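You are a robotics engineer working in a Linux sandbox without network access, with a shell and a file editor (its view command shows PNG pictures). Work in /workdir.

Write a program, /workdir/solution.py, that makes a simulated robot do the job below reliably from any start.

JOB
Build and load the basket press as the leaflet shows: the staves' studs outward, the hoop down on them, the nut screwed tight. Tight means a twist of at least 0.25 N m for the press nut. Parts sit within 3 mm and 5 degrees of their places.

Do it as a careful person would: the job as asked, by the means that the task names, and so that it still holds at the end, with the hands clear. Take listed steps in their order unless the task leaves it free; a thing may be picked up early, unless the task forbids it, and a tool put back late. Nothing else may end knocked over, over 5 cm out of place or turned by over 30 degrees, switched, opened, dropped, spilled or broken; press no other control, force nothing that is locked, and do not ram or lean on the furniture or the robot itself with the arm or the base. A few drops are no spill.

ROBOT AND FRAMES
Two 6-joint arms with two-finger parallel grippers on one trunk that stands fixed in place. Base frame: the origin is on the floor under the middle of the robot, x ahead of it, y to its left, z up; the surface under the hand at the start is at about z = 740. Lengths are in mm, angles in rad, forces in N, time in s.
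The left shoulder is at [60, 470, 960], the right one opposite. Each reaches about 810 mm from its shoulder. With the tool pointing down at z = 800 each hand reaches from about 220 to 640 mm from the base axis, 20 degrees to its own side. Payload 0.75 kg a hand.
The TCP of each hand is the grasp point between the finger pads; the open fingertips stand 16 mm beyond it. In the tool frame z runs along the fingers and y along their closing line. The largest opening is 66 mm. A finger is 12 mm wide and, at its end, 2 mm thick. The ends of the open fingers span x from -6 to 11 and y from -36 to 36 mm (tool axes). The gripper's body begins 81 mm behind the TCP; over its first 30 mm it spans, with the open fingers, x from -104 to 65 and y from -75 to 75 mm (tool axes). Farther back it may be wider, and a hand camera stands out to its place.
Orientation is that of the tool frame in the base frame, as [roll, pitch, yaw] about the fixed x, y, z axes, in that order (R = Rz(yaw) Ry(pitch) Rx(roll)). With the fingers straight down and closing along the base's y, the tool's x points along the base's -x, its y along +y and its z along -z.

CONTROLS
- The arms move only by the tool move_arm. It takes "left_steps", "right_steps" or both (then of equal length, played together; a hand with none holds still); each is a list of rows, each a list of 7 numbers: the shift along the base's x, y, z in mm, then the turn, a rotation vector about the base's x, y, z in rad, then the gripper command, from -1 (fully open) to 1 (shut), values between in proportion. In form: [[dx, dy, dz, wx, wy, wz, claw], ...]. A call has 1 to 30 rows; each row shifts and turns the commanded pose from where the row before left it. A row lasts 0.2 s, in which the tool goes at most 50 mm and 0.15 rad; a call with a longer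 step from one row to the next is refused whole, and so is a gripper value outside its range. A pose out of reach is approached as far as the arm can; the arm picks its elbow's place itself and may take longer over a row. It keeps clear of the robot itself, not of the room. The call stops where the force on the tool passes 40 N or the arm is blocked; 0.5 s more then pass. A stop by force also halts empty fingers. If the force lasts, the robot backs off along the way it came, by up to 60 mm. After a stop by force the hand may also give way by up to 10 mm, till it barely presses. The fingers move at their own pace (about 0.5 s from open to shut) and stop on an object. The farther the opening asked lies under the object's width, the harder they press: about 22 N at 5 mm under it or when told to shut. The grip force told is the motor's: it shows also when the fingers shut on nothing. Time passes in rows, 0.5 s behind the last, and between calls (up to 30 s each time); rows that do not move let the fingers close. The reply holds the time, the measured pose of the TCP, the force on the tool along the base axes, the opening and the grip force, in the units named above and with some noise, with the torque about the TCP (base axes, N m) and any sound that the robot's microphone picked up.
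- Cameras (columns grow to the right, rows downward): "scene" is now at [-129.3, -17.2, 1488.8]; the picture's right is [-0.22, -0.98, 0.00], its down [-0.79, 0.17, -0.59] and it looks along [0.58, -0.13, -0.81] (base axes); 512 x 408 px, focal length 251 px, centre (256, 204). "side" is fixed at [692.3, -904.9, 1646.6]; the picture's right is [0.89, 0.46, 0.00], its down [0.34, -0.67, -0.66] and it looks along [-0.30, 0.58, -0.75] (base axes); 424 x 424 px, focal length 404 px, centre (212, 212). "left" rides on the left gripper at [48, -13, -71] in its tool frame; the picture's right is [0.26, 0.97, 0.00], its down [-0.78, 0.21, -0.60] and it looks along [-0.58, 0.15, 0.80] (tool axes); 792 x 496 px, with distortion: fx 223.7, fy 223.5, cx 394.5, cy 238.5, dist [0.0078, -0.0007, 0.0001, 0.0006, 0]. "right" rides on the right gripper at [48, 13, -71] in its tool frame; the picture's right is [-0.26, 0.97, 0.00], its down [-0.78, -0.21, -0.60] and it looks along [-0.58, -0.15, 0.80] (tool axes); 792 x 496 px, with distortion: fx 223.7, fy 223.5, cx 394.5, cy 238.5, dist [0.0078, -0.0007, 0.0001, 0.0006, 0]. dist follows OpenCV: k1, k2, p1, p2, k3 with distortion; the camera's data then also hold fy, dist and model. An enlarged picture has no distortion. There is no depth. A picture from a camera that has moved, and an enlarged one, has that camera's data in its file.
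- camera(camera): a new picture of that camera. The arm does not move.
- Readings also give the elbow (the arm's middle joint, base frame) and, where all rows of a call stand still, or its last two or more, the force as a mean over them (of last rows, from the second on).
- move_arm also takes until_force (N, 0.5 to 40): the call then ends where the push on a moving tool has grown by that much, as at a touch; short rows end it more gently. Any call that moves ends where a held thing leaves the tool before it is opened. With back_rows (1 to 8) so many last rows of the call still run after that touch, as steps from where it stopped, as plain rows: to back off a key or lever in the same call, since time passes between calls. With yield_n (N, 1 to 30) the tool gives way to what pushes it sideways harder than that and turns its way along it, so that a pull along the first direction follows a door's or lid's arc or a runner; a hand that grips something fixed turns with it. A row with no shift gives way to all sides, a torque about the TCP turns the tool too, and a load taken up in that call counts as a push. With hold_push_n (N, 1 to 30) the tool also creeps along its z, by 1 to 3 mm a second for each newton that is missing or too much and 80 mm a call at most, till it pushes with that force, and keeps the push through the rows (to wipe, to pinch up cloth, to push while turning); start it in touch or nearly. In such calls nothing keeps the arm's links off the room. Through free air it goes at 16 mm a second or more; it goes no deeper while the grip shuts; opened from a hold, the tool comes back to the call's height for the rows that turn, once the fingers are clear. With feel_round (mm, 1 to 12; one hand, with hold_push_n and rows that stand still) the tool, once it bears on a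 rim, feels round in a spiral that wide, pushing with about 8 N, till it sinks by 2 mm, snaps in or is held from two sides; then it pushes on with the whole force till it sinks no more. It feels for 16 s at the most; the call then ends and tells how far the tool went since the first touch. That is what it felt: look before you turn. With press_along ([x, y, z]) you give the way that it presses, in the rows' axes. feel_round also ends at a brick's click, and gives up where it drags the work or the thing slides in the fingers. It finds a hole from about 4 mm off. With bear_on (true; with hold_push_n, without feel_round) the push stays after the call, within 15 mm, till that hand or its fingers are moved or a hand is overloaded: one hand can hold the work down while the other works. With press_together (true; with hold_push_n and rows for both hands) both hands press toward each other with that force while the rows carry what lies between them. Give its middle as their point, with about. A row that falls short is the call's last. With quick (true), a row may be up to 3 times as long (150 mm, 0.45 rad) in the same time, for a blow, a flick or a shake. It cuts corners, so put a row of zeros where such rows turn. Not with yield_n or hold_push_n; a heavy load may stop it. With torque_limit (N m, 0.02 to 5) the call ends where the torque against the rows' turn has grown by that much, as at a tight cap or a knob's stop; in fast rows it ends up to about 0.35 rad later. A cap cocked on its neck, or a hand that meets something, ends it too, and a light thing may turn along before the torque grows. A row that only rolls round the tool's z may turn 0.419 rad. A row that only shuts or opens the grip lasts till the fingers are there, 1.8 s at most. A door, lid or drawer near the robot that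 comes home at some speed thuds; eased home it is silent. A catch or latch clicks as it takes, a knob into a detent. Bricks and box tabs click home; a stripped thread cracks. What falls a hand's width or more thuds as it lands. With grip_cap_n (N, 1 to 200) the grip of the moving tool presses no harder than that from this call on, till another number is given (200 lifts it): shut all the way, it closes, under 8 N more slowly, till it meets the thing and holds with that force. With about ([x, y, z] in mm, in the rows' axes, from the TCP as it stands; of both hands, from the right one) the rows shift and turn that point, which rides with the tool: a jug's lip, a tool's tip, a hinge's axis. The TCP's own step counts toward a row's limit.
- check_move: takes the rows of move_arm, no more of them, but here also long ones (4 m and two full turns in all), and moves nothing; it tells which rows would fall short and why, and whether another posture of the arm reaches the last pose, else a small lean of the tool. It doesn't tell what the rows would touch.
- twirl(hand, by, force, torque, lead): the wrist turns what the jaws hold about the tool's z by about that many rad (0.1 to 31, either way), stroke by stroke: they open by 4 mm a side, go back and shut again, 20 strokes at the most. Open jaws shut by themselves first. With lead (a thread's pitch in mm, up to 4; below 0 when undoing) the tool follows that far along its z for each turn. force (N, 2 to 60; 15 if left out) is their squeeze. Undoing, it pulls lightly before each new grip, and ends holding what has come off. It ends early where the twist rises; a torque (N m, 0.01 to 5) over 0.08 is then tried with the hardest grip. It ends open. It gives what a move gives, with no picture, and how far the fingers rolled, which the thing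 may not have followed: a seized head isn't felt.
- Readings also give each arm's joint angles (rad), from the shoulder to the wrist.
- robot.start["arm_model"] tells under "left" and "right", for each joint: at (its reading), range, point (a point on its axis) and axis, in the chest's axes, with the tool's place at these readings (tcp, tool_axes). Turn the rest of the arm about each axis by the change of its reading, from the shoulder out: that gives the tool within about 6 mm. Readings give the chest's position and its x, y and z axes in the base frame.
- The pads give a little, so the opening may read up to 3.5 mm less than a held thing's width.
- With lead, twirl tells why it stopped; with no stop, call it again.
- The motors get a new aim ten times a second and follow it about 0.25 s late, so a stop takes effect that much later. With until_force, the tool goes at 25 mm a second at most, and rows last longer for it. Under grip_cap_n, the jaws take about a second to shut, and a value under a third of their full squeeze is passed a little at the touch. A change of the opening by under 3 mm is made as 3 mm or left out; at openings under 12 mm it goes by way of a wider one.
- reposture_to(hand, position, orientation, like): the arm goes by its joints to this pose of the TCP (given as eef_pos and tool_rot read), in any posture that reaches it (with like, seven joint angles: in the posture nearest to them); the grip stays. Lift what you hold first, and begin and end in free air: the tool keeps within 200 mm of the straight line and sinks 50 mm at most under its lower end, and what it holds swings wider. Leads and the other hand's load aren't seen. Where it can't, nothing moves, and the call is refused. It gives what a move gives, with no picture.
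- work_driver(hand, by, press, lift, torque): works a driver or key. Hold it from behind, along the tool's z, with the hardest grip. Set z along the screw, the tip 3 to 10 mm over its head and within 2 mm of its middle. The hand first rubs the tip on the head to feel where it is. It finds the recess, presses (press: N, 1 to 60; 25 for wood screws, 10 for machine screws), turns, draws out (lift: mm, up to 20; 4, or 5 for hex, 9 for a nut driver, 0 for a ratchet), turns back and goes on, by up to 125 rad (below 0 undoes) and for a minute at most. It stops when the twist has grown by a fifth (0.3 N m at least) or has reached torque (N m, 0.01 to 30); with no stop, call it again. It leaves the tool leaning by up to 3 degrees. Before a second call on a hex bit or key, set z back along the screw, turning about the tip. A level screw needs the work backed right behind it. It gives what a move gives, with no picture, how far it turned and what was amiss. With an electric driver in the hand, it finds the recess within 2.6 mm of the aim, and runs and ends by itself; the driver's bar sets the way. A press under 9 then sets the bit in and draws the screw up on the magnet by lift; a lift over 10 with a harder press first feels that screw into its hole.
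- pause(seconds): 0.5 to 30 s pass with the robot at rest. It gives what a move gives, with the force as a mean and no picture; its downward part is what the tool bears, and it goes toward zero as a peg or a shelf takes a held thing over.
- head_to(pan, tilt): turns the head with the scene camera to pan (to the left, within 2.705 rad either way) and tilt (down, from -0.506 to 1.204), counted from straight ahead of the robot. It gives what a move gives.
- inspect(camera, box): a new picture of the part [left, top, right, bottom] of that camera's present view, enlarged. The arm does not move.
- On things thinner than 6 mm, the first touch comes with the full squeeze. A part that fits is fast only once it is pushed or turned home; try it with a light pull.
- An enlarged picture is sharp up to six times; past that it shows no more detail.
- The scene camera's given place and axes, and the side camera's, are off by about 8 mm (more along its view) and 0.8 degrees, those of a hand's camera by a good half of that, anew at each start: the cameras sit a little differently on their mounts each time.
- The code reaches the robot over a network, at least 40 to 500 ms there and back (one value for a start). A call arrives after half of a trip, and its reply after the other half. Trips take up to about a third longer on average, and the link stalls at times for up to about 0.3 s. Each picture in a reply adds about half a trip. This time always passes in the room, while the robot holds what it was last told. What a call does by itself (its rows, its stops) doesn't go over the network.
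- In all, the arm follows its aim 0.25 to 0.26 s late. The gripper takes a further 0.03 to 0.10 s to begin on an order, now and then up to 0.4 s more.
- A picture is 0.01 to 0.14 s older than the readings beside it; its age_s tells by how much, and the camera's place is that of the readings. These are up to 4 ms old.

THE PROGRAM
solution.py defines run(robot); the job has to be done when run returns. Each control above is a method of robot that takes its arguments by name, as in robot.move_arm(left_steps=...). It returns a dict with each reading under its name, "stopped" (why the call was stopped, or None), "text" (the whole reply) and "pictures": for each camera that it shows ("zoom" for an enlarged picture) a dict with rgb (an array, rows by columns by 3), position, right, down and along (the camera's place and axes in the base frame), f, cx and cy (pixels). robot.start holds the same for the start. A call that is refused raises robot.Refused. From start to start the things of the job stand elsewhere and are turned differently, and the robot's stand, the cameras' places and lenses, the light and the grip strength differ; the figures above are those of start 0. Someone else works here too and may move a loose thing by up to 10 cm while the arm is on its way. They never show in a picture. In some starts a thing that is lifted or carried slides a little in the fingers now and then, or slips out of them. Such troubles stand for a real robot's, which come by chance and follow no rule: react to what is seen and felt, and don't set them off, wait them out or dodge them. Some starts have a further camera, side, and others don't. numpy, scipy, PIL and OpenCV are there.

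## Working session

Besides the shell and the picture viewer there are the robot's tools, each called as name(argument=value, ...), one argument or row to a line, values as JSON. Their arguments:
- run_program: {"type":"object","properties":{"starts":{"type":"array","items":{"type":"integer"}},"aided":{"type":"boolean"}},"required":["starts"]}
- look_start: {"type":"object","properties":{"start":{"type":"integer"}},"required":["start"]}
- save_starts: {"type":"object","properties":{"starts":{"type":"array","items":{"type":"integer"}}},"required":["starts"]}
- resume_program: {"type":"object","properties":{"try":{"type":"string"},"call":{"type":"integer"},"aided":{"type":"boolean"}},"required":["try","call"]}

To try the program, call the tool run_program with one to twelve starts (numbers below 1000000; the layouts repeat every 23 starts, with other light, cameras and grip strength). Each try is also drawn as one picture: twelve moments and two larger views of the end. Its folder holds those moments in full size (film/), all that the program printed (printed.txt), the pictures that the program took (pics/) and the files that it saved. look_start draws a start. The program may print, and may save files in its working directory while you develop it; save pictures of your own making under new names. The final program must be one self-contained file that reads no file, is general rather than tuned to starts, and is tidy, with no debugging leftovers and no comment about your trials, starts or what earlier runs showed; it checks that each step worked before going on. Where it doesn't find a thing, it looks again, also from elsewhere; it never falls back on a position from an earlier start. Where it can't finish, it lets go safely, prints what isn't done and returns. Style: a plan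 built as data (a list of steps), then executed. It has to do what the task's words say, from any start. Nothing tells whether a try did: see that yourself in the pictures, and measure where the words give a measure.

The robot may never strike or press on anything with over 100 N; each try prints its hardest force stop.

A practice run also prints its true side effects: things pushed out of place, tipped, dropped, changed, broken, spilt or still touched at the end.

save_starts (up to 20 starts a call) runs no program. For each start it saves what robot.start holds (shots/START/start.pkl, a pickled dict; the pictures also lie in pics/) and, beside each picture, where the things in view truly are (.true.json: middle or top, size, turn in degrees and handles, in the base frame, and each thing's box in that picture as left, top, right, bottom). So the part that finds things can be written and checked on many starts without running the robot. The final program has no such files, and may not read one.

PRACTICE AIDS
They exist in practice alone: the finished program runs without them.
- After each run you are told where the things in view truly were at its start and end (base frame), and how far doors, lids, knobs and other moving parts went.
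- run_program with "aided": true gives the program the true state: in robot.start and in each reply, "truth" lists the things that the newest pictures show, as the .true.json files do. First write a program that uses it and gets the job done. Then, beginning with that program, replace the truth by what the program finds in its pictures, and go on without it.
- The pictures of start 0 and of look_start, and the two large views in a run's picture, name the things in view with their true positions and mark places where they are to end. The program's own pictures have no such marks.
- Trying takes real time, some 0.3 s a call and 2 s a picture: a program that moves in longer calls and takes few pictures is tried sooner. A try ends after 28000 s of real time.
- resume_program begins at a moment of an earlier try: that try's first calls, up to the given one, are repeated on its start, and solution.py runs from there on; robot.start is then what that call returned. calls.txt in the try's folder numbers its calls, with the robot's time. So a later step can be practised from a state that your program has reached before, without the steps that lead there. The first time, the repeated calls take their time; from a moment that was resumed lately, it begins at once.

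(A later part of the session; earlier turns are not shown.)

```bash
cd /workdir && cat src/2_parts.py src/7_plan.py
```

```text
# ---------------------------------------------------------------- the things of the job

BENCH = 740.0                             # the bench top, in the base frame
FLOOR, RING, SPINDLE = 50.0, 66.0, 188.5  # the press's floor, its ring of slots, its spindle's tip
LEAFLET_LEAN = 0.4


def press_shape():
    gusset = prism([(51.6, 18.4), (62.3, 18.4), (62.3, 25.8), (51.6, 21.37)], FLOOR, RING)
    gusset = np.vstack([gusset, carry(turn("z", PI / 4), gusset * (1, -1, 1))])
    feet = around(cuboid(80.5, 117.3, -11.9, 11.9, 0, 6.5), 3)
    return Shape(wall(48.7, 51.6, FLOOR, RING, 8) + wall(62.3, 66.8, FLOOR, RING, 8) + around(gusset, 8)
                 + ring((86.8, FLOOR), (93.2, FLOOR), (95.8, 64), (90.5, 64), sides=40)
                 + [lathe((93.48, FLOOR), (60, 38), sides=40), lathe((6.95, FLOOR), (6.95, 98.7)),
                    lathe((7.1, 98.7), (7.1, SPINDLE - 2), (5.1, SPINDLE)),
                    cuboid(-5.6, 5.6, -48.7, 48.7, FLOOR, 61.5)] + feet,
                 3, feet + [lathe((60, 0), (97, 45), (97, RING), sides=16), cuboid(-118, -90, -7, 7, 38, 56),
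                            lathe((7.3, RING), (7.3, SPINDLE), sides=12)])


def rack_shape():
    xs = [-115] + [55 * k + s for k in (-1.5, -0.5, 0.5, 1.5) for s in (-19, 19)] + [115]
    bars = [cuboid(-115, 115, a, b, 0, 23.7) for a, b in ((-55, -36), (-24, 24), (36, 55))]
    posts = [cuboid(a, b, y - 6, y + 6, 0, 23.7) for a, b in zip(xs[::2], xs[1::2]) for y in (-30, 30)]
    return Shape(bars + posts, 3, [cuboid(-115, 115, -55, 55, 0, 24)])


SHAPES = {
    "press": press_shape(),
    "rack": rack_shape(),
    "leaflet": Shape([np.vstack([cuboid(0, 200, -216, 216, 0, 1), cuboid(110, 125, -216, 216, 280, 281)])], 8),
    "parcel": Shape([np.vstack(mirrored(prism([(45.5, -18), (45.5, -7.5), (19.6, 18.4)], 0.4, 79)))]),
    "stave": Shape([np.vstack(mirrored([(17.85, y, z) for y, z in
                                        ((-4.9, 0), (4.9, 0), (4.9, 98.5), (2, 104), (-4.9, 104))])),
                    cuboid(-6.8, 6.8, 4.9, 9.8, 67.7, 73.6)]),
    "hoop": Shape(wall(63, 66.1, 0, 15.6, 8) + mirrored(cuboid(66.1, 91.8, -3, 3, 0, 15.6)), 3),
    "board": Shape(mirrored(prism([(8.4, -24.9), (50.4, -24.9), (50.4, -4.8), (20.8, 24.8), (8.4, 24.8)], 0, 11.8))
                   + [cuboid(-8.4, 8.4, -17.3, 24.8, 0, 11.8), cuboid(-6.7, 6.7, -9.4, 18, 11.8, 26.3)]),
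    "block": Shape([cuboid(-12.9, 12.9, -33.8, 33.8, 0, 25.6)]),
    "nut": Shape([lathe((28.1, 0), (28.1, 3.7), sides=32), lathe((13.1, 3.7), (13.1, 24))]
                 + wall(7.1, 13, 24, 25.9, 24) + mirrored(cuboid(11.2, 29.5, -2.9, 2.9, 10.4, 30.8))),
}

# How the two log tints (red over blue, green over both) of each thing differ from the bench's.
TINTS = {"press": (-0.4, 0.5), "rack": (-0.55, 0.0), "parcel": (0.24, 0.09),
         "stave": (0.38, 0.11), "hoop": (0.3, -0.45), "board": (0.2, 0.07), "block": (0.05, -0.13), "nut": (0.5, 0.3)}

DOWN = turn("y", PI)                      # the tool with its fingers straight down
PAD = np.array([4.0, 0.0, 9.0])           # the middle of the finger pads, in the tool frame

Grasp = namedtuple("Grasp", "pose width gap cost seating")  # seating: a further cost for work in the press
Kind = namedtuple("Kind", "grasps rests seats twins entries gate slack play leeway ends tips berth drop",
                  defaults=[1, [], 0, -1.5])


def pinches(point, heading, width, gap, leans, cost=0.0, seating=0.0):
    """Grasps with the pads at a point of a part: both ways round, leaning about the closing line."""
    return [Grasp(shift(*point) @ turn("z", heading + flip) @ DOWN @ turn("y", np.radians(lean)) @ shift(*-PAD),
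                  width, gap, cost, seating) for flip in (0, PI) for lean in leans]


def lying(kind, *turns):
    """Poses in which a part touches the bench once it is spun and then tilted by so many degrees."""
    shape = SHAPES[kind]
    poses = [turn("x", tilt) @ turn("z", spin) @ shift(*-shape.middle) for spin, tilt in np.radians(turns)]
    return [shift(z=-carry(where, shape.corners)[:, 2].min()) @ where for where in poses]


LEANS = range(-75, 76, 15)
SAME, HALF_TURN = np.eye(4), turn("z", PI)


def telltale(kind, count, turns):
    """The last solids of a shape, the rest of it, and turns of the part that only those solids tell apart."""
    solids = SHAPES[kind].solids
    return Shape(solids[-count:], 1.5), Bulk(solids[:-count]), np.array(turns)


TELLTALES = {"stave": telltale("stave", 1, [a @ b for a, b in product((SAME, shift(z=104) @ DOWN), (SAME, HALF_TURN))]),
             "press": telltale("press", 4, turn("z", np.arange(8) * PI / 4)),
             "hoop": telltale("hoop", 2, turn("z", np.arange(4) * PI / 4)),
             "nut": telltale("nut", 2, turn("z", np.arange(18) * PI / 18))}

HUB_GRASP = pinches((0, 0, 16), -0.4, 26, 7, [0])[0]  # askew, so that the wings stop a slip
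PITCH, NUT_HOME, TIGHT = 2.0, FLOOR + 118, 0.45   # the thread's pitch, the blocks' top, the twist aimed at (N m)

# grasps: in the part's frame. rests: how it can lie on the bench. seats: its places in the press's frame.
# twins: turns that make no difference there. entries: where it may hover before it goes in, from its seat.
# gate: the height over its seat at which it gets narrow. slack: how well it has to be centred there.
# play: how far off it may seem when it is down. leeway: how far off it may be once it is let go.
# ends: at how many turns about its own y it looks alike. tips: poses from which it settles upright.
# berth: how much farther from the spindle it passes the gate.
# drop: how far over its seat it is let go; over 0 where a fingertip would else drag on the part beside it.
KINDS = {
    "parcel": Kind(
        grasps=[g for x in (-15, 0, 15) for g in pinches((x, 0, 71), 0, 36.4, 5, LEANS, 0.3 * (x != 0))
                + pinches((x, 0, 76), 0, 36.4, 4, LEANS, 1.2)],
        rests=[SAME, *lying("parcel", (0, 90), (0, -90))], ends=2,
        seats=[turn("z", side * PI / 2) @ shift(0, 27.5, FLOOR) for side in (1, -1)],
        twins=[SAME], entries=[(0, 16, 34), (0, 6, 100)], gate=16, slack=1.0, play=1.2, leeway=1.8),
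    "stave": Kind(
        grasps=pinches((0, 0, 92), 0, 10, 7, LEANS) + pinches((0, 0, 91), PI / 2, 36, 5, LEANS, 2.5, 4)
        + [g for x in (-10, 10) for g in pinches((x, 0, 94), 0, 10, 7, (-68, -52, 52, 68), 0.6)]
        + pinches((0, 0, 50), 0, 10, 7, (-110, -90, -70, 70, 90, 110), 3, 5)
        + [g for y, z in product((-5, 5), (30, 55, 85))
           for g in pinches((0, y, z), PI / 2, 36, 5, range(-150, 151, 12), 3, 5)],
        rests=[SAME, *lying("stave", (0, 90), (0, -85.9), (90, 90), (-90, 90))], ends=2,
        seats=[turn("z", k * PI / 4) @ shift(0, 57, FLOOR) for k in range(8)],
        twins=[SAME], entries=[(0, 18, 36), (0, 0, 40), (0, 0, 120)], gate=16, slack=0.7, play=3.5, leeway=4.2),
    "hoop": Kind(
        grasps=[g for x in (-77, 77) for g in pinches((x, 0, 9.5), 0, 6, 6, LEANS)]
        + [g for a in np.arange(8) * PI / 4 if abs(np.cos(a)) < 0.9
           for g in pinches((64.5 * np.cos(a), 64.5 * np.sin(a), 9.5), a + PI / 2, 3, 6, LEANS, 1.0)],
        rests=[SAME], ends=2, seats=[turn("z", PI / 2) @ shift(z=FLOOR + 73.8)],
        twins=[SAME, HALF_TURN], entries=[(0, 0, 52), (0, 0, 80)], gate=29, slack=1.2, play=4.5, leeway=2.2),
    "board": Kind(
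        grasps=[g for y in (-1.5, 5) for g in pinches((0, y, 21), PI / 2, 13.4, 6, LEANS, 0.7 * (y > 0))]
        + [g for x in (-14, 14) for g in pinches((x, 0, 6), 0, 49.7, 5, (-150, -135, -125, 125, 135, 150, 180), 3, 9)],
        rests=[SAME, *lying("board", (0, 90), (0, 180))], tips=lying("board", *product((90, -90), (55, 70))),
        seats=[turn("z", side * PI / 2) @ shift(0, 25.5, FLOOR + 80) for side in (1, -1)],
        twins=[SAME], entries=[(0, 14, 42), (0, 0, 75)], gate=24, slack=0.8, play=3.0, leeway=1.9, berth=0.5),
    "block": Kind(
        grasps=[g for y in (-21, 21) for g in pinches((0, y, 24), PI / 2, 26, 4, LEANS, 0.2)]
        + pinches((0, 0, 16), PI / 2, 26, 6, LEANS),
        rests=[SAME, *lying("block", (0, 90), (0, -90))], ends=4,
        seats=[shift(-side / 2, side * 21.3, FLOOR + 92) @ turn("z", PI / 2) for side in (1, -1)],
        twins=[SAME, HALF_TURN], entries=[(12, 0, 32), (-12, 0, 32), (0, 0, 62)], gate=14.5, slack=0.9, play=1.4,
        leeway=1.6, berth=1.5, drop=2.0),
    "nut": Kind(
        grasps=[g for a in (-0.45, 0, 0.45) for g in pinches((0, 0, 16), a, 26, 6, LEANS, 2 * abs(a))]
        + [g for x in (-22, 22) for g in pinches((x, 0, 23), 0, 6, 6, LEANS, 2.0)]
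        + pinches((0, 0, 17), PI / 2, 59, 3.5, range(-168, 181, 12), 3, 9)
        + [g._replace(pose=turn("z", side * PI / 2 + a) @ turn("x", -PI / 2) @ g.pose) for side, a in
           product((0, 2), (-0.5, 0, 0.5)) for g in pinches((0, -1.85, 22), 0, 3.7, 4, (-25, 0, 25), 3, 9)],
        rests=[SAME, *lying("nut", (0, 124), (0, -124), (0, 180))], tips=lying("nut", *product((0, 180), (30, 50))),
        seats=[shift(z=SPINDLE - 9)], twins=[turn("z", k * PI / 6) for k in range(12)],
        entries=[(0, 0, 28)], gate=9, slack=0.7, play=2.0, leeway=2.2),
}


# ---------------------------------------------------------------- keeping clear, and choosing grasps

Load = namedtuple("Load", "thing grasp held origin")  # held: its pose in the tool frame; origin: the tool's, at first
Move = namedtuple("Move", "cost thing arm grasp swivel goal")
RELAY = 1.3                                        # the cost of setting a part down on its way
SWIVELS = np.array([(0, 0), *product(np.array([-1, 1, -2, 2, -3, 3]) / 4.5, (0, -4, 4))])  # how askew and aside
IN_HAND = np.array([2.5, 1, 2.5, 0.02, 0.05, 0.03])  # how a part may shift and turn between the pads
CARES = [(25, 0.12), (16, 0.05), (10, 0), (4, 0), (0, 0)]  # the room kept on a way, and how it grows from its ends
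LIFT = 25                                          # how far a part is lifted before it is carried
LET_GO = 4.5                                       # how far each finger opens to let go


def gaps(middles, radii, obstacles, most=40.0, floor=BENCH):
    """For rows of balls, the least gap to any obstacle (bulk, pose) and to the bench."""
    least = np.minimum(most, (middles[..., 2] - radii).min(1) - floor)
    low, high = (middles - radii[:, None]).min(1), (middles + radii[:, None]).max(1)
    for bulk, where in obstacles:
        corners = carry(where, bulk.corners)
        rows = np.flatnonzero(((low < corners.max(0) + most) & (high > corners.min(0) - most)).all(1))
        if len(rows):
            local = carry(inv(where), middles[rows])
            boxed = np.maximum(bulk.low - local, local - bulk.high).max(2)
            row, ball = np.nonzero(boxed - radii < least[rows, None])
            np.minimum.at(least, rows[row], bulk.distance(local[row, ball]) - radii[ball])
    return least


def clearance(arm, q, opening, obstacles, load=None):
    """How far the hand, forearm and load keep from everything, for rows of readings."""
    middles, radii = arm.balls(q, opening)
    if load:
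        points = load.thing.shape.points[::2]
        middles = np.concatenate([middles, carry(arm.tool(q) @ load.held, points)], 1)
        radii = np.r_[radii, np.zeros(len(points))]
    return gaps(middles, radii, obstacles)


def route(arm, start, goal, opening, obstacles, load, cares=CARES):
    """Readings to pass through on the way to a goal, well above the bench and clear of everything; or None."""
    ends, probes = np.array([start, goal]), [(0, 0, 110), (0, 0, 0), (0, 70, -90)]
    tips = carry(arm.tool(ends), probes)
    room = np.minimum(clearance(arm, ends, opening, obstacles, load), 25)

    @lru_cache(maxsize=None)
    def free(a, b, margin, widening):
        q = np.linspace(a, b, int(np.abs(np.subtract(b, a)).max() / 0.02) + 2)
        away = length(carry(arm.tool(q), probes)[:, None] - tips).max(2)
        need = np.minimum(margin, (room - 2 + widening * away).min(1))
        low = np.minimum(BENCH + 135, (tips[:, 1, 2] - 5 + 0.8 * np.maximum(away - 25, 0)).min(1))
        return (arm.tool(q)[:, 2, 3] > low).all() and all(
            (clearance(arm, q[k::3], opening, obstacles, load) > need[k::3]).all() for k in range(min(3, len(q))))

    def detours(q, *care):
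        """Straight ways out from one end, as lists of readings."""
        tool = arm.tool(q)
        inward = unit((arm.shoulder - tool)[:3, 3] * (1, 1, 0))
        steps = [inward * back + (0, 0, up) for up in (45, 90, 140, 200, 260) for back in (0, 30, 70, 120, 200)]
        steps += [carry(turn("z", k * PI / 2), 25 * inward) + (0, 0, 70) for k in (1, 2, 3)]
        found = arm.solve(pose(at=steps + [-tool[:3, 2] * back for back in (50, 100)]) @ tool)
        return [()] + [(tuple(p),) for p in found[within_reach(found) > -0.03] if free(tuple(q), tuple(p), *care)]

    def effort(stops):
        return length(np.diff(stops, axis=0) * (1, 1.5, 1, 0.4, 0.4, 0.1)).sum() + 0.05 * len(stops)

    for care in cares:
        for middle in ((), (tuple(arm.solve(arm.home)),)):
            ways = [(tuple(start), *a, *middle, *b, tuple(goal))
                    for a, b in product(detours(start, *care), detours(goal, *care))]
            for stops in sorted(ways, key=effort):
                if all(free(a, b, *care) for a, b in zip(stops, stops[1:])):
                    return np.array(stops[1:])
    return None


def delivery(arm, start, load, goal, obstacles, cares=CARES):
    """A route with a load to the first free entry of its goal, or None."""
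    kind = load.thing.kind
    for entry in KINDS[kind].entries if in_press(kind, goal) else [(0, 0, LIFT)]:
        q = arm.solve(beside(goal, entry) @ inv(load.held))
        if within_reach(q) > -0.03 and clearance(arm, q[None], load.grasp.width, obstacles, load) > 4:
            stops = route(arm, start, q, load.grasp.width, obstacles, load, cares)
            if stops is not None:
                return stops
    return None


def backed(tool, mm=48):
    return tool @ shift(z=-mm)


def raised(arm, tool):
    """A tool pose as far over the given one as the arm reaches, up to a hand's width."""
    tools = shift(z=np.array([110, 90, 70, 50, 35, 25])) @ tool
    return tools[np.argmax(np.r_[within_reach(arm.solve(tools[:-1])) > -0.03, True])]


def off_bench(arm, tools):
    """For which tool poses the hand's body keeps off the bench."""
    balls = arm.hand()
    return (tools[..., 2, :3] @ balls[:, :3].T + tools[..., 2, 3:] > BENCH + 0.5 + 1.25 * balls[:, 3]).all(-1)


def strain(arm, tools):
    """A cost of tool poses from reach and lean alone; infinite if they cannot be used."""
    q, lifted, back = (arm.solve(t) for t in (tools, shift(z=LIFT) @ tools, backed(tools)))
    spare = np.minimum(np.minimum(within_reach(q), within_reach(lifted)), within_reach(back))
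    lean = np.arccos(np.clip(-tools[..., 2, 2], -1, 1))
    cost = 0.6 * lean ** 2 + 4 * np.maximum(0.2 - spare, 0)
    usable = (spare > 0) & (lean < 1.4) & (np.abs(back - q).max(-1) < 0.9) & off_bench(arm, tools)
    return np.where(usable, cost, np.inf)


def way_in(tool):
    return backed(tool, np.array([0, 12, 28, 48]))


def way_down(tool):
    return shift(z=np.array([0, 9, 18, 27])) @ tool


def crowding(arm, tools, opening, obstacles, least):
    """A cost of how near the hand comes to other things at these poses."""
    middles, radii = arm.balls(arm.solve(tools), opening)
    if (middles[..., 2] - 1.25 * radii).min() < BENCH + min(0.5, 2 * least):
        return np.inf
    gap = gaps(middles, radii, obstacles, 12.0, floor=0).min()
    return 0.08 * (12 - gap) if gap > least else np.inf


@lru_cache(maxsize=None)
def awkwardness(arm, kind):
    """A cost for each grasp of a kind of part: its own, and how unsure the hand camera leaves the part's pose."""
    costs, shape, blank = [], SHAPES[kind], np.zeros((*arm.size[::-1] // 4, 3))
    for grasp in KINDS[kind].grasps:
        view = View(blank, arm.f / 4, arm.centre / 4, grasp.pose @ arm.lens(), fingers(grasp.pose, grasp.width, 3))
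        pads = grasp.pose @ shift(*PAD)
        points, _, normals = sight(view, shape, SAME, most=9999)
        lever = levers(view, pads, points, normals) * IN_HAND
        values, axes = np.linalg.eigh(lever.T @ lever + np.eye(6))
        doubts = [apart(shape, SAME, pads @ twist(step) @ inv(pads)) for step in (axes / np.sqrt(values)).T * IN_HAND]
        costs.append(grasp.cost + 0.5 * max(length(doubts) - 1.2, 0))
    return np.array(costs)


def swivelled(tool, angle, aside=0.0):
    """A tool pose turned about the upright through its pads, and shifted along its closing line."""
    pads = pose(at=(tool @ shift(*PAD))[..., :3, 3])
    return pads @ turn("z", angle) @ inv(pads) @ tool @ shift(y=aside)


def breadth(grasp, angle):
    """How far apart the fingers are when they meet a part askew."""
    return grasp.width / np.cos(angle) + 16 * np.abs(np.tan(angle))


def spread_for(grasp, swivel):
    """The opening with which the fingers close in on a grasp."""
    return min(WIDEST, breadth(grasp, swivel[0]) + 2 * grasp.gap + 16 * abs(swivel[0]))


def taking(arm, thing, obstacles, bound):
    """For each grasp, the cost of taking a thing by it, and by how much the hand has to swivel the thing."""
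    grasps, height = KINDS[thing.kind].grasps, thing.corners()[:, 2].min() - BENCH
    where = shift(z=max(0, -height)) @ thing.where
    tools = swivelled(where @ np.array([grasp.pose for grasp in grasps])[:, None], *SWIVELS.T)
    costs = strain(arm, tools) + awkwardness(arm, thing.kind)[:, None] + np.sqrt(np.abs(SWIVELS)) @ (4, 0.05)
    costs += 1.5 * np.array([[arm.tried.count((thing.kind, k))] for k in range(len(grasps))])
    hemmed, with_it = height > 30, (obstacles + [(thing.shape.bulk, where)], 1)
    costs[:, 1:] += np.inf if hemmed else 0
    least, swivels = np.full(len(grasps), float(bound)), np.zeros((len(grasps), 2))
    for k, j in zip(*np.unravel_index(np.argsort(costs, axis=None), costs.shape)):
        if costs[k, j] < min(least[k], least.min() + 0.8 if j else bound):
            cost = costs[k, j] + crowding(arm, way_in(tools[k, j]), spread_for(grasps[k], SWIVELS[j]),
                                          *(with_it if j else (obstacles, -1 if hemmed else 2)))
            if cost < least[k]:
                least[k], swivels[k] = cost, SWIVELS[j]
    return np.where(least < bound, least, np.inf), swivels


def in_press(kind, where):
    return carry(where, SHAPES[kind].middle)[2] > BENCH + RING


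def putting(arm, kind, goals, costs, obstacles, before):
    """For each grasp, the cost of putting a part at the best of the goals, and that goal's number."""
    grasps = KINDS[kind].grasps
    least, chosen = np.full(len(grasps), np.inf), np.zeros(len(grasps), int)
    for k in np.argsort(before):
        if before[k] + costs.min() < least.min() + 1.5:
            totals = strain(arm, goals @ grasps[k].pose) + costs + before[k]
            if in_press(kind, goals[0]):
                entries = goals[:, None] @ pose(at=KINDS[kind].entries) @ grasps[k].pose
                totals += np.where(within_reach(arm.solve(entries)).max(1) > 0.02, grasps[k].seating, np.inf)
            for j in np.argsort(totals)[:12]:
                if totals[j] < least[k]:
                    tool, width = goals[j] @ grasps[k].pose, grasps[k].width
                    cost = totals[j] + max(crowding(arm, way_in(tool), width + 2 * LET_GO, obstacles, 0),
                                           crowding(arm, way_down(tool), width, obstacles, 0))
                    if cost < least[k]:
                        least[k], chosen[k] = cost, j
    return least, chosen


def best_move(arm, thing, goals, costs, obstacles, bound):
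    """The cheapest way under a bound for an arm to take a thing to one of the goals, or None."""
    before, swivels = taking(arm, thing, obstacles, bound - costs.min())
    if in_press(thing.kind, goals[0]):
        before[swivels.any(1) & [grasp.width > 15 for grasp in KINDS[thing.kind].grasps]] = np.inf
    totals, chosen = putting(arm, thing.kind, goals, costs, obstacles, before)
    k = np.argmin(totals)
    return Move(totals[k], thing, arm, k, swivels[k], goals[chosen[k]]) if totals[k] < bound else None


def resting_places(arm, kind, stage, goals, costs, obstacles, bench):
    """Free places to set a part down in a given way, with the cost of taking it on to one of the goals."""
    shape, rest = SHAPES[kind], at_rest(kind, stage)
    grasps = np.array([grasp.pose for grasp in KINDS[kind].grasps])
    before = np.where(off_bench(arm, rest @ grasps) & ((rest @ grasps)[:, 2, 2] < -0.3), awkwardness(arm, kind), np.inf)
    onward = putting(arm, kind, goals, costs, obstacles, before)[0]
    good = np.argsort(onward)[:8]
    if np.isinf(onward.min()):
        return np.zeros((0, 4, 4)), np.zeros(0)
    spots = prism(np.mgrid[200:700:20, -600:400:20].reshape(2, -1).T, BENCH)
    spots = spots[(bench.distance(spots) < -12) & (gaps(spots[:, None], np.zeros(1), obstacles, 25.0, floor=0) > 20)]
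    places = (pose(at=spots)[:, None] @ turn("z", np.arange(12) * PI / 6) @ stage).reshape(-1, 4, 4)
    settled = places @ inv(stage) @ shift(z=-BENCH) @ rest
    totals = (strain(arm, settled[:, None] @ grasps[good]) + onward[good]).min(1)
    places, settled, totals = (values[np.isfinite(totals)] for values in (places, settled, totals))
    points = shape.points[::len(shape.points) // 40]
    room = gaps(carry(settled, points), np.zeros(len(points)), obstacles, 50.0, floor=0)
    totals += RELAY * (1 + length(stage[2, :3] - rest[2, :3])) + 0.025 * (50 - room)
    return places[room > 14], totals[room > 14]


def flicks(thing):
    """Ways (cost, fingertip's path, part's poses) to stand up a lying parcel, over the lower edge of an end."""
    face = np.sign(thing.where[2, 1])
    for end in (-1, 1) if thing.kind == "parcel" and abs(thing.where[2, 1]) > 0.85 else ():
        foot = thing.where @ pose(np.array([(0, end * face, 0), (0, 0, face), (end, 0, 0)]),
                                  (0, -18.2 * face, 39.7 * (1 + end)))
        tipped = foot @ turn("y", np.linspace(0, np.arccos(-foot[2, 0]), 6))
        if foot[2, 0] < 0.15:
            path = [*carry(tipped[:-1], [(-11, 0, 39.5)]), carry(levelled(foot, foot[2, 3]), (48, 0, 24))]
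            yield 0, np.vstack(path), tipped @ inv(foot) @ thing.where


def shoves(thing):
    """Like flicks: ways to push a part along the bench."""
    middle, corners = thing.frame()[:3, 3], thing.corners()
    for along in turn("z", np.arange(16) * PI / 8)[:, :3, 0] if corners[:, 2].min() < BENCH + 10 else ():
        rear = ((corners - middle) @ along).min()
        path = np.outer(rear + np.linspace(-22, 45, 16), along) + (*middle[:2], BENCH + 15)
        yield 5, path, pose(at=np.outer(np.arange(4) * 15, along)) @ thing.where


def best_nudge(arms, thing, obstacles, bench):
    """The best way to move a part with the shut fingers' tip: cost, part, arm, and the tool's poses."""
    best, points = (np.inf, thing, None, None), thing.shape.points[::4]
    for cost, path, places in [*flicks(thing), *shoves(thing)]:
        room = gaps(carry(places, points), np.zeros(len(points)), obstacles, 60.0, floor=0)
        outside = bench.distance(carry(places, thing.shape.middle[None])[:, 0])
        if room[1:].min() < min(2, room[0] - 1) or outside[-1] > max(0, outside[0] - 10):
            continue
        heading = turn("z", np.arctan2(*(path[-1] - path[0])[1::-1]))
        for arm, lean, aside, spin in product(arms, np.arange(4) / 4, np.arange(-3, 4) / 4, np.arange(4) * PI / 2):
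            hand = heading @ turn("x", aside) @ turn("y", -lean if cost else lean) @ turn("z", spin) @ DOWN
            tools = pose(hand[:3, :3], path) @ shift(-4.7, 0, -16)
            total = cost + strain(arm, tools).max() + 0.05 * (60 - room[-1]) + (lean == 0)
            if total < best[0]:
                total += crowding(arm, np.vstack([way_in(tools[0]), tools]), 0, obstacles, 7)
                best = min(best, (total, thing, arm, tools), key=lambda way: way[0])
    return best


def viewpoints(arm, target, taken, count):
    """Readings, unlike each other and those taken before, at which the hand camera looks down at a target."""
    rng, chosen = np.random.default_rng(2), []
    spin, lean, roll, distance = rng.uniform((-PI, 0, -PI, 260), (PI, 0.8, PI, 430), (3000, 4)).T
    tools = turn("z", spin) @ turn("y", lean) @ turn("z", roll) @ DOWN
    lens = tools @ arm.lens()
    gaze = lens[:, :3, :3] @ unit(np.array([0, -0.62, 1]))
    tools[:, :3, 3] = target - gaze * distance[:, None] - lens[:, :3, 3]
    q, hand = arm.solve(tools), carry(tools, np.vstack([PALM.corners, (0, 0, 16), (65, 0, -70)]))
    q = q[(within_reach(q) > 0.1) & (gaze[:, 2] < -0.6) & (hand[..., 1] * arm.side > -330).all(1)
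          & ((hand[..., 2] > BENCH + SPINDLE + 50) & (hand[..., 0] > 130) & (hand[..., 0] < 600)).all(1)]
    while len(q) and len(chosen) < count:
        chosen.append(q[np.argmax(length((q[:, None] - [*taken, *chosen]) * (3, 2, 2, 1.5, 1.5, 0.6)).min(1))])
    return sorted(chosen, key=lambda stop: stop[5])


def stroke(arm, nut):
    """Tool poses that turn the nut on by up to half a turn, leaning outward no more than the reach needs."""
    hub, angles = pose(at=carry(nut, (0, 0, 16))), np.linspace(0, PI, 29)
    outward = turn("z", np.arctan2(*(hub - arm.shoulder)[1::-1, 3]))
    best = (0, [])
    for lean, flip in product(np.arange(5) * 0.07, (SAME, HALF_TURN)):
        tools = (hub @ outward @ turn("y", -lean) @ inv(hub @ outward) @ nut @ flip
                 @ turn("z", -angles) @ shift(z=-angles * PITCH / (2 * PI)) @ HUB_GRASP.pose)
        q = arm.solve(tools)
        good = np.minimum(within_reach(q), within_reach(arm.solve(backed(tools, 30)))) > 0.01
        count = np.argmin(np.r_[good & (q[:, 5] >= q[0, 5]), False])
        best = max(best, (count - 30 * lean, tools[:count]), key=lambda option: option[0])
    if len(best[1]) < 8:
        raise Trouble("the nut cannot be turned from here")
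    return best[1]
```

```bash
cd /workdir && cat src/5_arms.py src/6_rig.py; ls runs | tail -12; cat /tmp/hoop.py; cat dev/wrapper.py
```

```text
# ---------------------------------------------------------------- the robot's cameras and arms

WIDEST = 66.0
JOINT_LOW = np.array([-2.0, -1.6, 0.42, -2.2, 0.2, -3.0])
JOINT_HIGH = np.array([2.0, 1.205, 2.9, 2.2, 2.12, 3.0])
DECK = Bulk([cuboid(-240, 177, -608, 608, 770, 835)])
FINGER = Bulk([[(x, y, z) for x0, x1, y0, y1, z in ((-0.5, 10, 0, 2.2, 16), (-17, 21, 5.8, 26.5, -38))
                for x in (x0, x1) for y in (y0, y1)], cuboid(-23, 25, 6, 26.5, -82, -38)])
PALM = Bulk([cuboid(-36, 32, -75, 75, -112, -81), cuboid(-112, -55, -23, 23, -140, -92),
             cuboid(-60, 30, -28, 28, -228, -112)])
FOREARM = Bulk([cuboid(-32, 32, -48, 48, 140, 325), cuboid(-25, 25, -32, 32, -25, 140)])
UPPER_ARM = Bulk([cuboid(-22, 22, -40, 40, 0, 240), cuboid(-25, 85, -52, 52, 240, 330)])
SKIN = np.array([(x, y, z) for z in (16, 10, 3, -5, -13, -21, -29, -38, -48, -58, -70)
                 for x in np.linspace(np.interp(-z, (-16, 58), (-0.5, -23)), np.interp(-z, (-16, 50), (10, 24)), 5)
                 for y in (np.interp(-z, (-16, 58), (0, 7)), np.interp(-z, (-16, 38), (2.2, 26.5)))])
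HAND_BALLS = np.array([(x, y, -97, 17) for x in (-20, 16) for y in range(-60, 61, 15)]
                      + [(-82, 0, -116, 31), (-48, 0, -122, 18), (40, 0, -95, 14)]
                      + [(0, 0, z, 33) for z in (-130, -155, -180, -205)])
ARM_BALLS = np.array([(0, 0, z, 50 if z > 140 else 35) for z in range(20, 301, 28)])


def fingers(tool, opening, margin):
    return [(FINGER, tool @ np.diag([1.0, side, 1, 1]) @ shift(y=opening / 2), margin) for side in (1, -1)]


def camera_pose(picture):
    u, _, vt = np.linalg.svd(np.array([picture[key] for key in ("right", "down", "along")]).T)
    return pose(u @ vt, picture["position"])


def burden(q):
    """How heavily the arm's weight bears on each joint, about 1 at the most."""
    upper, fore, hand = np.moveaxis(np.sin(np.cumsum(q[..., [1, 2, 4]], -1) + (0.2, 0, 0)), -1, 0)
    return np.stack(np.broadcast_arrays(0, upper + 0.6 * fore, fore, 0, hand, 0), -1)


class Lag:
    """How far an arm's readings come to rest from their aim: a linear model that is learnt from its moves.

    Its unknowns are the aim's own error (shift and turn), a part that holds only nearby, and each
    joint's sag, friction, and friction under load.
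    """

    usual = np.array([(0, 0, 0, 0, 0, 0), (0, 0, 0, 0, 0, 0), (0, 19, 6, 0, 5, 0),
                      (2.2, 2.8, 4, 3.3, 3.5, 3.3), (0, 10, 3, 0, 0, 0)]).ravel() / 1000
    spread = np.array([(3000, 3000, 4000, 8, 8, 8), (1.5, 2, 2, 1.5, 2, 1), (0, 4, 3, 0, 4, 0),
                       (1, 2, 2, 1.5, 2, 1), (0, 3, 1, 0, 1, 0)]).ravel() / 1000
    scatter = np.array([1.5, 2.5, 3, 2.5, 3, 2.5]) / 1000

    def __init__(self, arm):
        self.arm, self.values, self.covariance = arm, self.usual.copy(), np.diag(self.spread ** 2)

    def terms(self, q, way):
        tool, steps = self.arm.chain(q)[2], np.eye(6) * 1e-4
        nudged = self.arm.unfold(np.vstack([twist(steps[:3]) @ tool, tool @ twist(steps[3:])]))
        slopes = (nudged - self.arm.unfold(tool)).T * 1e4
        return np.hstack([slopes, np.eye(6), *map(np.diag, (burden(q), -way * np.ones(6), -way * np.abs(burden(q))))])

    def at(self, q, way):
        """The lags at these readings, for joints that come rising (way 1) or falling (-1)."""
        return self.terms(q, way) @ self.values

    def forget(self, part, share):
        """Give up a share of what is known of six of the unknowns."""
        kept = np.where(np.arange(30) // 6 == part, np.sqrt(1 - share), 1)
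        self.values = self.usual + kept * (self.values - self.usual)
        self.covariance = np.outer(kept, kept) * self.covariance + np.diag((1 - kept ** 2) * self.spread ** 2)

    def learn(self, moved, most):
        """Note the lags after a move through free air, unless the tool ended over some mm from where it should."""
        arm, way = self.arm, np.sign(moved) * (np.abs(moved) > 0.004)
        self.forget(0, 0.002)
        self.forget(1, min(1, 0.03 + 2 * length(moved[:5])))
        terms = self.terms(arm.q, way)
        miss = arm.q - arm.aim - terms @ self.values
        if length((arm.tool(arm.q - miss * np.abs(way)) - arm.tool())[:3, 3]) < most:
            noise = np.diag(self.scatter ** 2 + (way == 0) * (self.at(arm.q, 1) - self.at(arm.q, 0)) ** 2)
            gain = np.linalg.solve(terms @ self.covariance @ terms.T + noise, terms @ self.covariance).T
            self.values, self.covariance = self.values + gain @ miss, self.covariance - gain @ terms @ self.covariance
            tool, error = arm.chain(arm.aim)[2], self.values[:6]
            arm.aim = arm.unfold(shift(*error[:3]) @ tool @ twist([0, 0, 0, *error[3:]]))
            self.values[:6] = 0


class Camera:
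    """A camera whose told place is off by errors that are estimated from pictures."""

    spread = np.array([8, 8, 12, 0.014, 0.014, 0.014])

    def __init__(self, name, start):
        self.name, picture = name, start["pictures"][name]
        self.told = camera_pose(picture)
        self.size = np.array(picture["rgb"].shape[1::-1])
        self.f, self.centre = picture["f"], np.array([picture["cx"], picture["cy"]])
        self.error = np.zeros(len(self.spread))

    def place(self, told, error):
        return told @ twist(error)

    def box(self, points, margin):
        """The part of the picture that shows the points with a margin in mm."""
        local = carry(inv(self.place(self.told, self.error)), points)
        depth = np.maximum(local[:, 2:], 20)
        low, high = (self.f * (local[:, :2] + side * margin) / depth + self.centre for side in (-1, 1))
        return np.clip(low.min(0), 0, self.size), np.clip(high.max(0), 0, self.size)


class Arm(Camera):
    """An arm with its hand camera. Its errors: base twist, joint offsets, sag, and the camera's mount."""

    spread = np.array([5, 5, 4, 0.003, 0.003, 0.003] + [0.03] * 6 + [0.006] * 3 + [3, 3, 3, 0.007, 0.007, 0.007])

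    def __init__(self, name, start):
        super().__init__(name, start)
        self.side = 1 if name == "left" else -1
        self.shoulder = shift(60, 470 * self.side, 960)
        self.mount = np.eye(4)
        self.read(start)
        self.mount = inv(self.told) @ camera_pose(start["pictures"][name])
        self.read(start)
        self.lag = Lag(self)
        self.aim, self.opening = self.q - self.lag.at(self.q, 0), WIDEST
        self.load, self.tried = None, []
        self.home = shift(260, 400 if name == "left" else -520, 1120) @ DOWN

    def read(self, reply):
        tool = pose(Rotation.from_euler("xyz", reply[self.name + "_tool_rot"]).as_matrix(),
                    reply[self.name + "_eef_pos"])
        self.q, self.told = self.unfold(tool), tool @ self.mount
        self.width, self.force = reply[self.name + "_gripper_width"], np.array(reply[self.name + "_ft_force"])
        self.torque = reply[self.name + "_ft_torque"][2]

    def chain(self, q):
        """The frames of upper arm, forearm and tool for joint angles, without errors."""
        q = np.moveaxis(q, -1, 0)
        upper = self.shoulder @ turn("z", q[0]) @ turn("y", q[1])
        fore = upper @ shift(59.55, 0, 300) @ turn("y", q[2]) @ turn("z", q[3])
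        return upper, fore, fore @ shift(z=300) @ turn("y", q[4]) @ turn("z", q[5]) @ shift(z=199.8)

    def unfold(self, tool):
        """The joint angles for tool poses, without errors; the elbow is straight if they are too far."""
        wrist = tool[..., :3, 3] - 199.8 * tool[..., :3, 2] - self.shoulder[:3, 3]
        upper, crank = np.hypot(59.55, 300), np.arctan2(59.55, 300)
        bend = np.arccos(np.clip((length(wrist) ** 2 - upper ** 2 - 300 ** 2) / (600 * upper), -1, 1))
        q1 = np.arctan2(wrist[..., 1], wrist[..., 0])
        q2 = (np.arctan2(length(wrist[..., :2]), wrist[..., 2]) - crank
              - np.arctan2(300 * np.sin(bend), upper + 300 * np.cos(bend)))
        rest = inv(turn("z", q1) @ turn("y", q2 + bend + crank)) @ tool
        return np.stack([q1, q2, bend + crank, np.arctan2(rest[..., 1, 2], rest[..., 0, 2]),
                         np.arccos(np.clip(rest[..., 2, 2], -1, 1)),
                         np.arctan2(rest[..., 2, 1], -rest[..., 2, 0])], -1)

    @staticmethod
    def offsets(q, error):
        """How far the joints truly stand from their readings."""
        return error[6:12] + burden(q) * (0, error[12], error[13], 0, error[14], 0)

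    def links(self, q, error=None):
        error = self.error if error is None else error
        base = self.shoulder @ twist(error[:6]) @ inv(self.shoulder)
        return [base @ frame for frame in self.chain(q + self.offsets(q, error))]

    def tool(self, q=None):
        """Where the tool truly is at these readings, or now."""
        return self.links(self.q if q is None else q)[2]

    def solve(self, tool):
        """The readings at which the tool truly has these poses."""
        q = self.unfold(self.shoulder @ inv(self.shoulder @ twist(self.error[:6])) @ tool)
        return q - self.offsets(q - self.error[6:12], self.error)

    def lens(self):
        """The hand camera's true pose in the tool frame."""
        return twist(self.error[15:]) @ self.mount

    def place(self, told, error):
        return self.links(self.unfold(told @ inv(self.mount)), error)[2] @ twist(error[15:]) @ self.mount

    def screens(self, margin):
        """The parts of this arm, as things that hide what lies behind them."""
        upper, fore, tool = self.links(self.q)
        return fingers(tool, self.width, margin) + [(PALM, tool, margin), (FOREARM, fore, margin + 5),
                                                    (UPPER_ARM, upper, margin + 5)]

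    def hand(self):
        """Balls (x, y, z, radius in the tool frame) that stand for the hand's body and its camera."""
        return np.vstack([HAND_BALLS, (*carry(self.lens(), (0, 0, -8)), 15)])

    def balls(self, q, opening):
        """Balls that stand for the hand and forearm: their middles for each row of readings, and radii."""
        _, fore, tool = self.links(q)
        skin, hand = SKIN + (0, opening / 2, 0), self.hand()
        middles = [carry(tool, skin), carry(tool, skin * (1, -1, 1)), carry(tool, hand[:, :3]),
                   carry(fore, ARM_BALLS[:, :3])]
        return np.concatenate(middles, 1), np.r_[np.zeros(2 * len(SKIN)), hand[:, 3], ARM_BALLS[:, 3]]

    def aim_for(self, q):
        """The aim that should bring the readings to q; a joint that is about there keeps the lag it has."""
        way = q - self.q
        kept = np.clip(self.q - self.aim, self.lag.at(self.q, 1), self.lag.at(self.q, -1))
        return q - kept - np.clip(np.abs(way) / 0.003, 0, 1) * (self.lag.at(q, np.sign(way)) - kept)


def within_reach(q):
    """How far (rad) the joints are from their limits; negative if they are past them."""
    return np.minimum(q - JOINT_LOW, JOINT_HIGH - q).min(-1)


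Sighting = namedtuple("Sighting", "camera told mark seen weights")


class Calibration:
    """Estimates the cameras' and arms' errors, and where the fixed things are, from sightings of those."""

    def __init__(self, cameras):
        self.cameras, self.marks, self.sightings = cameras, {}, []

    def add(self, camera, told, view, mark, fit):
        seen = inv(view.camera) @ fit.motion @ self.marks[mark]
        lever = np.array([untwist(inv(seen) @ twist(step) @ seen) for step in np.diag([0.4] * 3 + [0.0015] * 3)])
        covariance = 2 * fit.covariance + lever.T @ lever + np.diag([0.1] * 3 + [0.002] * 3) ** 2
        self.sightings.append(Sighting(camera, told, mark, seen, np.linalg.inv(np.linalg.cholesky(covariance))))

    def adjust(self):
        spread = np.concatenate([camera.spread for camera in self.cameras] + [(200, 200, 1)] * len(self.marks))
        cuts = np.cumsum([len(camera.spread) for camera in self.cameras])
        groups = [[np.array(column) for column in zip(*[(s.told, list(self.marks).index(s.mark), inv(s.seen), s.weights)
                                                        for s in self.sightings if s.camera is camera])]
                  for camera in self.cameras]

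        def unpack(x):
            *errors, moves = np.split(x * spread, cuts)
            dx, dy, spin = moves.reshape(-1, 3).T
            return errors, np.array(list(self.marks.values())) @ shift(dx, dy) @ turn("z", spin)

        def misses(x):
            errors, marks = unpack(x)
            found = [x]
            for camera, error, group in zip(self.cameras, errors, groups):
                if group:
                    told, mark, unseen, weights = group
                    found.append((weights @ untwist(unseen @ inv(camera.place(told, error)) @ marks[mark])[..., None]))
            return np.concatenate(found, axis=None)

        first = np.concatenate([camera.error for camera in self.cameras] + [np.zeros(3 * len(self.marks))]) / spread
        best = least_squares(misses, first, loss="soft_l1", f_scale=1.5, ftol=1e-4, max_nfev=25)
        errors, marks = unpack(best.x)
        for camera, error in zip(self.cameras, errors):
            camera.error = error
        self.marks = dict(zip(self.marks, marks))
        self.residual = best.fun[len(spread):].reshape(-1, 6)


class Trouble(Exception):
    """A step did not go as planned."""


class Rig:
    """The robot: its moves, in calibrated terms, and its pictures."""

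    def __init__(self, robot):
        self.robot = robot
        self.scene = Camera("scene", robot.start)
        self.right, self.left = self.arms = [Arm(name, robot.start) for name in ("right", "left")]
        self.calibration = Calibration([self.scene, *self.arms])

    def play(self, arm, aims, opening=None, **options):
        """Send a list of joint aims as rows; tells why the arm was stopped, if it was."""
        arm.opening = arm.opening if opening is None else min(opening, WIDEST)
        first = untwist(inv(arm.chain(arm.aim)[2]) @ arm.chain(aims[0])[2])
        count = 2 + int(max(length(first[:3]) / 30, length(first[3:]) / 0.13))
        aims = [*np.linspace(arm.aim, aims[0], count), *aims[1:]]
        tools = arm.chain(np.array(aims))[2]
        rows = np.c_[np.diff(tools[:, :3, 3], axis=0), untwist(tools[1:] @ inv(tools[:-1]))[:, 3:],
                     np.full(len(aims) - 1, 1 - 2 * arm.opening / WIDEST)]
        for first in range(0, len(rows), 30):
            reply = self.robot.move_arm(**{arm.name + "_steps": rows[first:first + 30].tolist()}, **options)
            arm.read(reply)
            if reply["stopped"]:
                arm.aim = arm.q
                arm.lag.forget(0, 0.5)
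                return reply["stopped"]
        arm.aim = aims[-1]
        return None

    def sweep(self, arm, stops, opening=None):
        """Go by the joints through a list of readings, easing into each."""
        aims, before = [arm.aim], arm.q
        for q in stops:
            goal = q - arm.lag.at(q, np.sign(q - before))
            tools = arm.chain(np.linspace(aims[-1], goal, 9))[2]
            steps = untwist(inv(tools[:-1]) @ tools[1:])
            count = int(12 * max(length(steps[:, :3]).max() / 42, length(steps[:, 3:]).max() / 0.135)) + 2
            ease = np.arange(1, count + 1)[:, None] / count
            aims += list(aims[-1] + (goal - aims[-1]) * ease ** 2 * (3 - 2 * ease))
            way, before = q - before, q
        stopped = self.play(arm, aims[1:] + aims[-1:], opening)
        if stopped:
            raise Trouble(f"the {arm.name} arm was stopped on its way: {stopped}")
        arm.lag.learn(way, 60)

    def glide(self, arm, tool, step=8.0, free=True, opening=None, **options):
        """Move the tool in a straight line; free tells that it is to touch nothing."""
        start, before = arm.tool(), arm.q
        whole = untwist(inv(start) @ tool)
        count = int(max(length(whole[:3]) / step, length(whole[3:]) / (0.012 * step))) + 1
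        path = arm.solve(start @ twist(whole * np.arange(1, count + 1)[:, None] / count))
        aims = path + arm.aim_for(path[-1]) - path[-1]
        stopped = self.play(arm, [*aims, aims[-1]], opening, **options)
        if free and not stopped:
            arm.lag.learn(path[-1] - before, 6)
        return stopped

    def settle(self, arm, tool, point, sideways, upright=2.0, step=8.0):
        """Bring a point of the tool to within some mm of where it is in that pose; tells if it got there."""
        for left in range(5, -1, -1):
            miss = carry(arm.tool(), point) - carry(tool, point)
            if length(miss[:2]) < sideways and abs(miss[2]) < upright:
                return True
            if left:
                self.glide(arm, tool, step)
        return False

    def lower(self, arm, tool, stage=6):
        """Go down to a pose in stages of some mm, till the hand is there or is held up."""
        for height in [*np.arange(arm.tool()[2, 3] - tool[2, 3] - stage, 0, -stage), -2]:
            goal = shift(z=height) @ tool
            if self.glide(arm, goal, step=3, free=False) or arm.tool()[2, 3] > goal[2, 3] + 1.5 + stage / 2:
                return

    def relax(self, arm):
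        """Stop pressing on what the hand touches."""
        self.play(arm, [arm.q - arm.lag.at(arm.q, 0)])

    def grip(self, arm, opening):
        self.play(arm, [arm.aim], opening)

    def shoot(self, camera, low, high):
        """An enlarged picture of a box in a camera's view."""
        zoom = np.clip((camera.size / np.maximum(high - low, 1)).min(), 1, 6)
        half = camera.size / zoom / 2
        middle = np.clip((low + high) / 2, half, camera.size - half)
        box = np.r_[middle - half, middle + half].round().astype(int).tolist()
        picture = self.robot.inspect(camera=camera.name, box=box)["pictures"]["zoom"]
        camera.told = camera_pose(picture)
        screens = [(DECK, SAME, 3)]
        for arm in self.arms:
            screens += arm.screens(1.5)[:2] if arm is camera else arm.screens(6)
        return View(picture["rgb"], picture["f"], (picture["cx"] - 0.5, picture["cy"] - 0.5),
                    camera.place(camera.told, camera.error), screens)

    def look(self, camera, points, margin=12):
        return self.shoot(camera, *camera.box(points, margin))

    def mosaic(self, camera, low, zoom, columns, rows):
        """A view that is joined from enlarged tiles."""
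        tile = camera.size / zoom
        tiles = [[self.shoot(camera, low + tile * (i, j), low + tile * (i + 1, j + 1)) for i in range(columns)]
                 for j in range(rows)]
        first = tiles[0][0]
        return View(np.vstack([np.hstack([view.rgb for view in row]) for row in tiles]),
                    first.f, first.centre, first.camera, first.screens)

    def panorama(self):
        """The whole bench as the head camera sees it."""
        low, high = self.scene.box(cuboid(170, 800, -850, 520, BENCH, BENCH + 110), 0)
        tile = self.scene.size / 4
        counts = np.ceil((high - low) / tile).astype(int)
        low = np.clip((low + high - counts * tile) / 2, 0, self.scene.size - counts * tile).round()
        return self.mosaic(self.scene, low, 4, *counts)


048_start103
048_start126
048_start127
048_start128
049_start130
049_start131
049_start132
049_start133
050_start134
050_start135
050_start136
050_start137
import sys,json,glob,pickle; sys.path[:0]=['/workdir','/workdir/tools']
from core import *
np.set_printoptions(precision=2,suppress=True,linewidth=170)
run=sys.argv[1]; st=pickle.load(open('/workdir/shots/0/start.pkl','rb')); arm=Arm('right',st)
for n in sys.argv[2:]:
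    d=json.load(open(f'{run}/pics/{n}_zoom.json'))
    cam=camera_pose({k:np.array(d[k]) for k in('right','down','along','position')}); tool=cam@inv(arm.mount); q=arm.unfold(tool)
    print(n,tool[:3,3].round(),'z',tool[:3,2],'x',tool[:3,0],'lean %.0f'%np.degrees(np.arccos(-tool[2,2])),'q',q,'spare %.2f'%within_reach(q))
import sys
sys.path.insert(0,'/workdir/dev')
from tracing import main
def run(robot): main(robot)
```

```bash
cd /workdir && for s in 134 135 136 137; do echo == $s; cat runs/050_start$s/printed.txt; ls runs/050_start$s | head; done; grep -c . runs/050_start136/calls.txt; sed -n 600,625p runs/050_start136/calls.txt | cut -c1-220
```

```text
== 134
Trouble: the fingers do not get round the hoop
The press is built and the nut is tight.
calls.txt
film
film.png
pics
printed.txt
solution.py
== 135
Trouble: the hoop has left the fingers
Trouble: the hoop has left the fingers
The press is built and the nut is tight.
calls.txt
film
film.png
pics
printed.txt
solution.py
== 136
Trouble: the hoop has shifted too far in the fingers
Trouble: the hoop has shifted too far in the fingers
Trouble: the hoop has shifted too far in the fingers
Trouble: the hoop has shifted too far in the fingers
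Trouble: the hoop has shifted too far in the fingers
The press is built and the nut is tight.
calls.txt
film
film.png
pics
printed.txt
solution.py
== 137
Trouble: the left arm was stopped on its way: stopped in row 7 (left hand): the held thing left the tool; the commanded pose is now the measured one
The press is built and the nut is tight.
calls.txt
film
film.png
pics
printed.txt
solution.py
1316
600 1271.6 s move_arm
601 1271.8 s inspect
602 1272.2 s inspect
603 1279.2 s move_arm
604 1281.4 s move_arm
605 1281.7 s inspect
606 1282.1 s inspect
607 1284.7 s move_arm
608 1284.9 s inspect
609 1285.3 s inspect
610 1292.3 s move_arm
611 1295.2 s move_arm
612 1297.9 s move_arm
613 1298.1 s inspect
614 1298.5 s inspect
615 1301.7 s move_arm
616 1302.0 s inspect
617 1302.4 s inspect
618 1309.4 s move_arm
619 1311.8 s move_arm
620 1312.0 s inspect
621 1312.4 s inspect
622 1331.4 s move_arm
623 1334.2 s move_arm
624 1339.3 s move_arm
625 1339.5 s inspect
```

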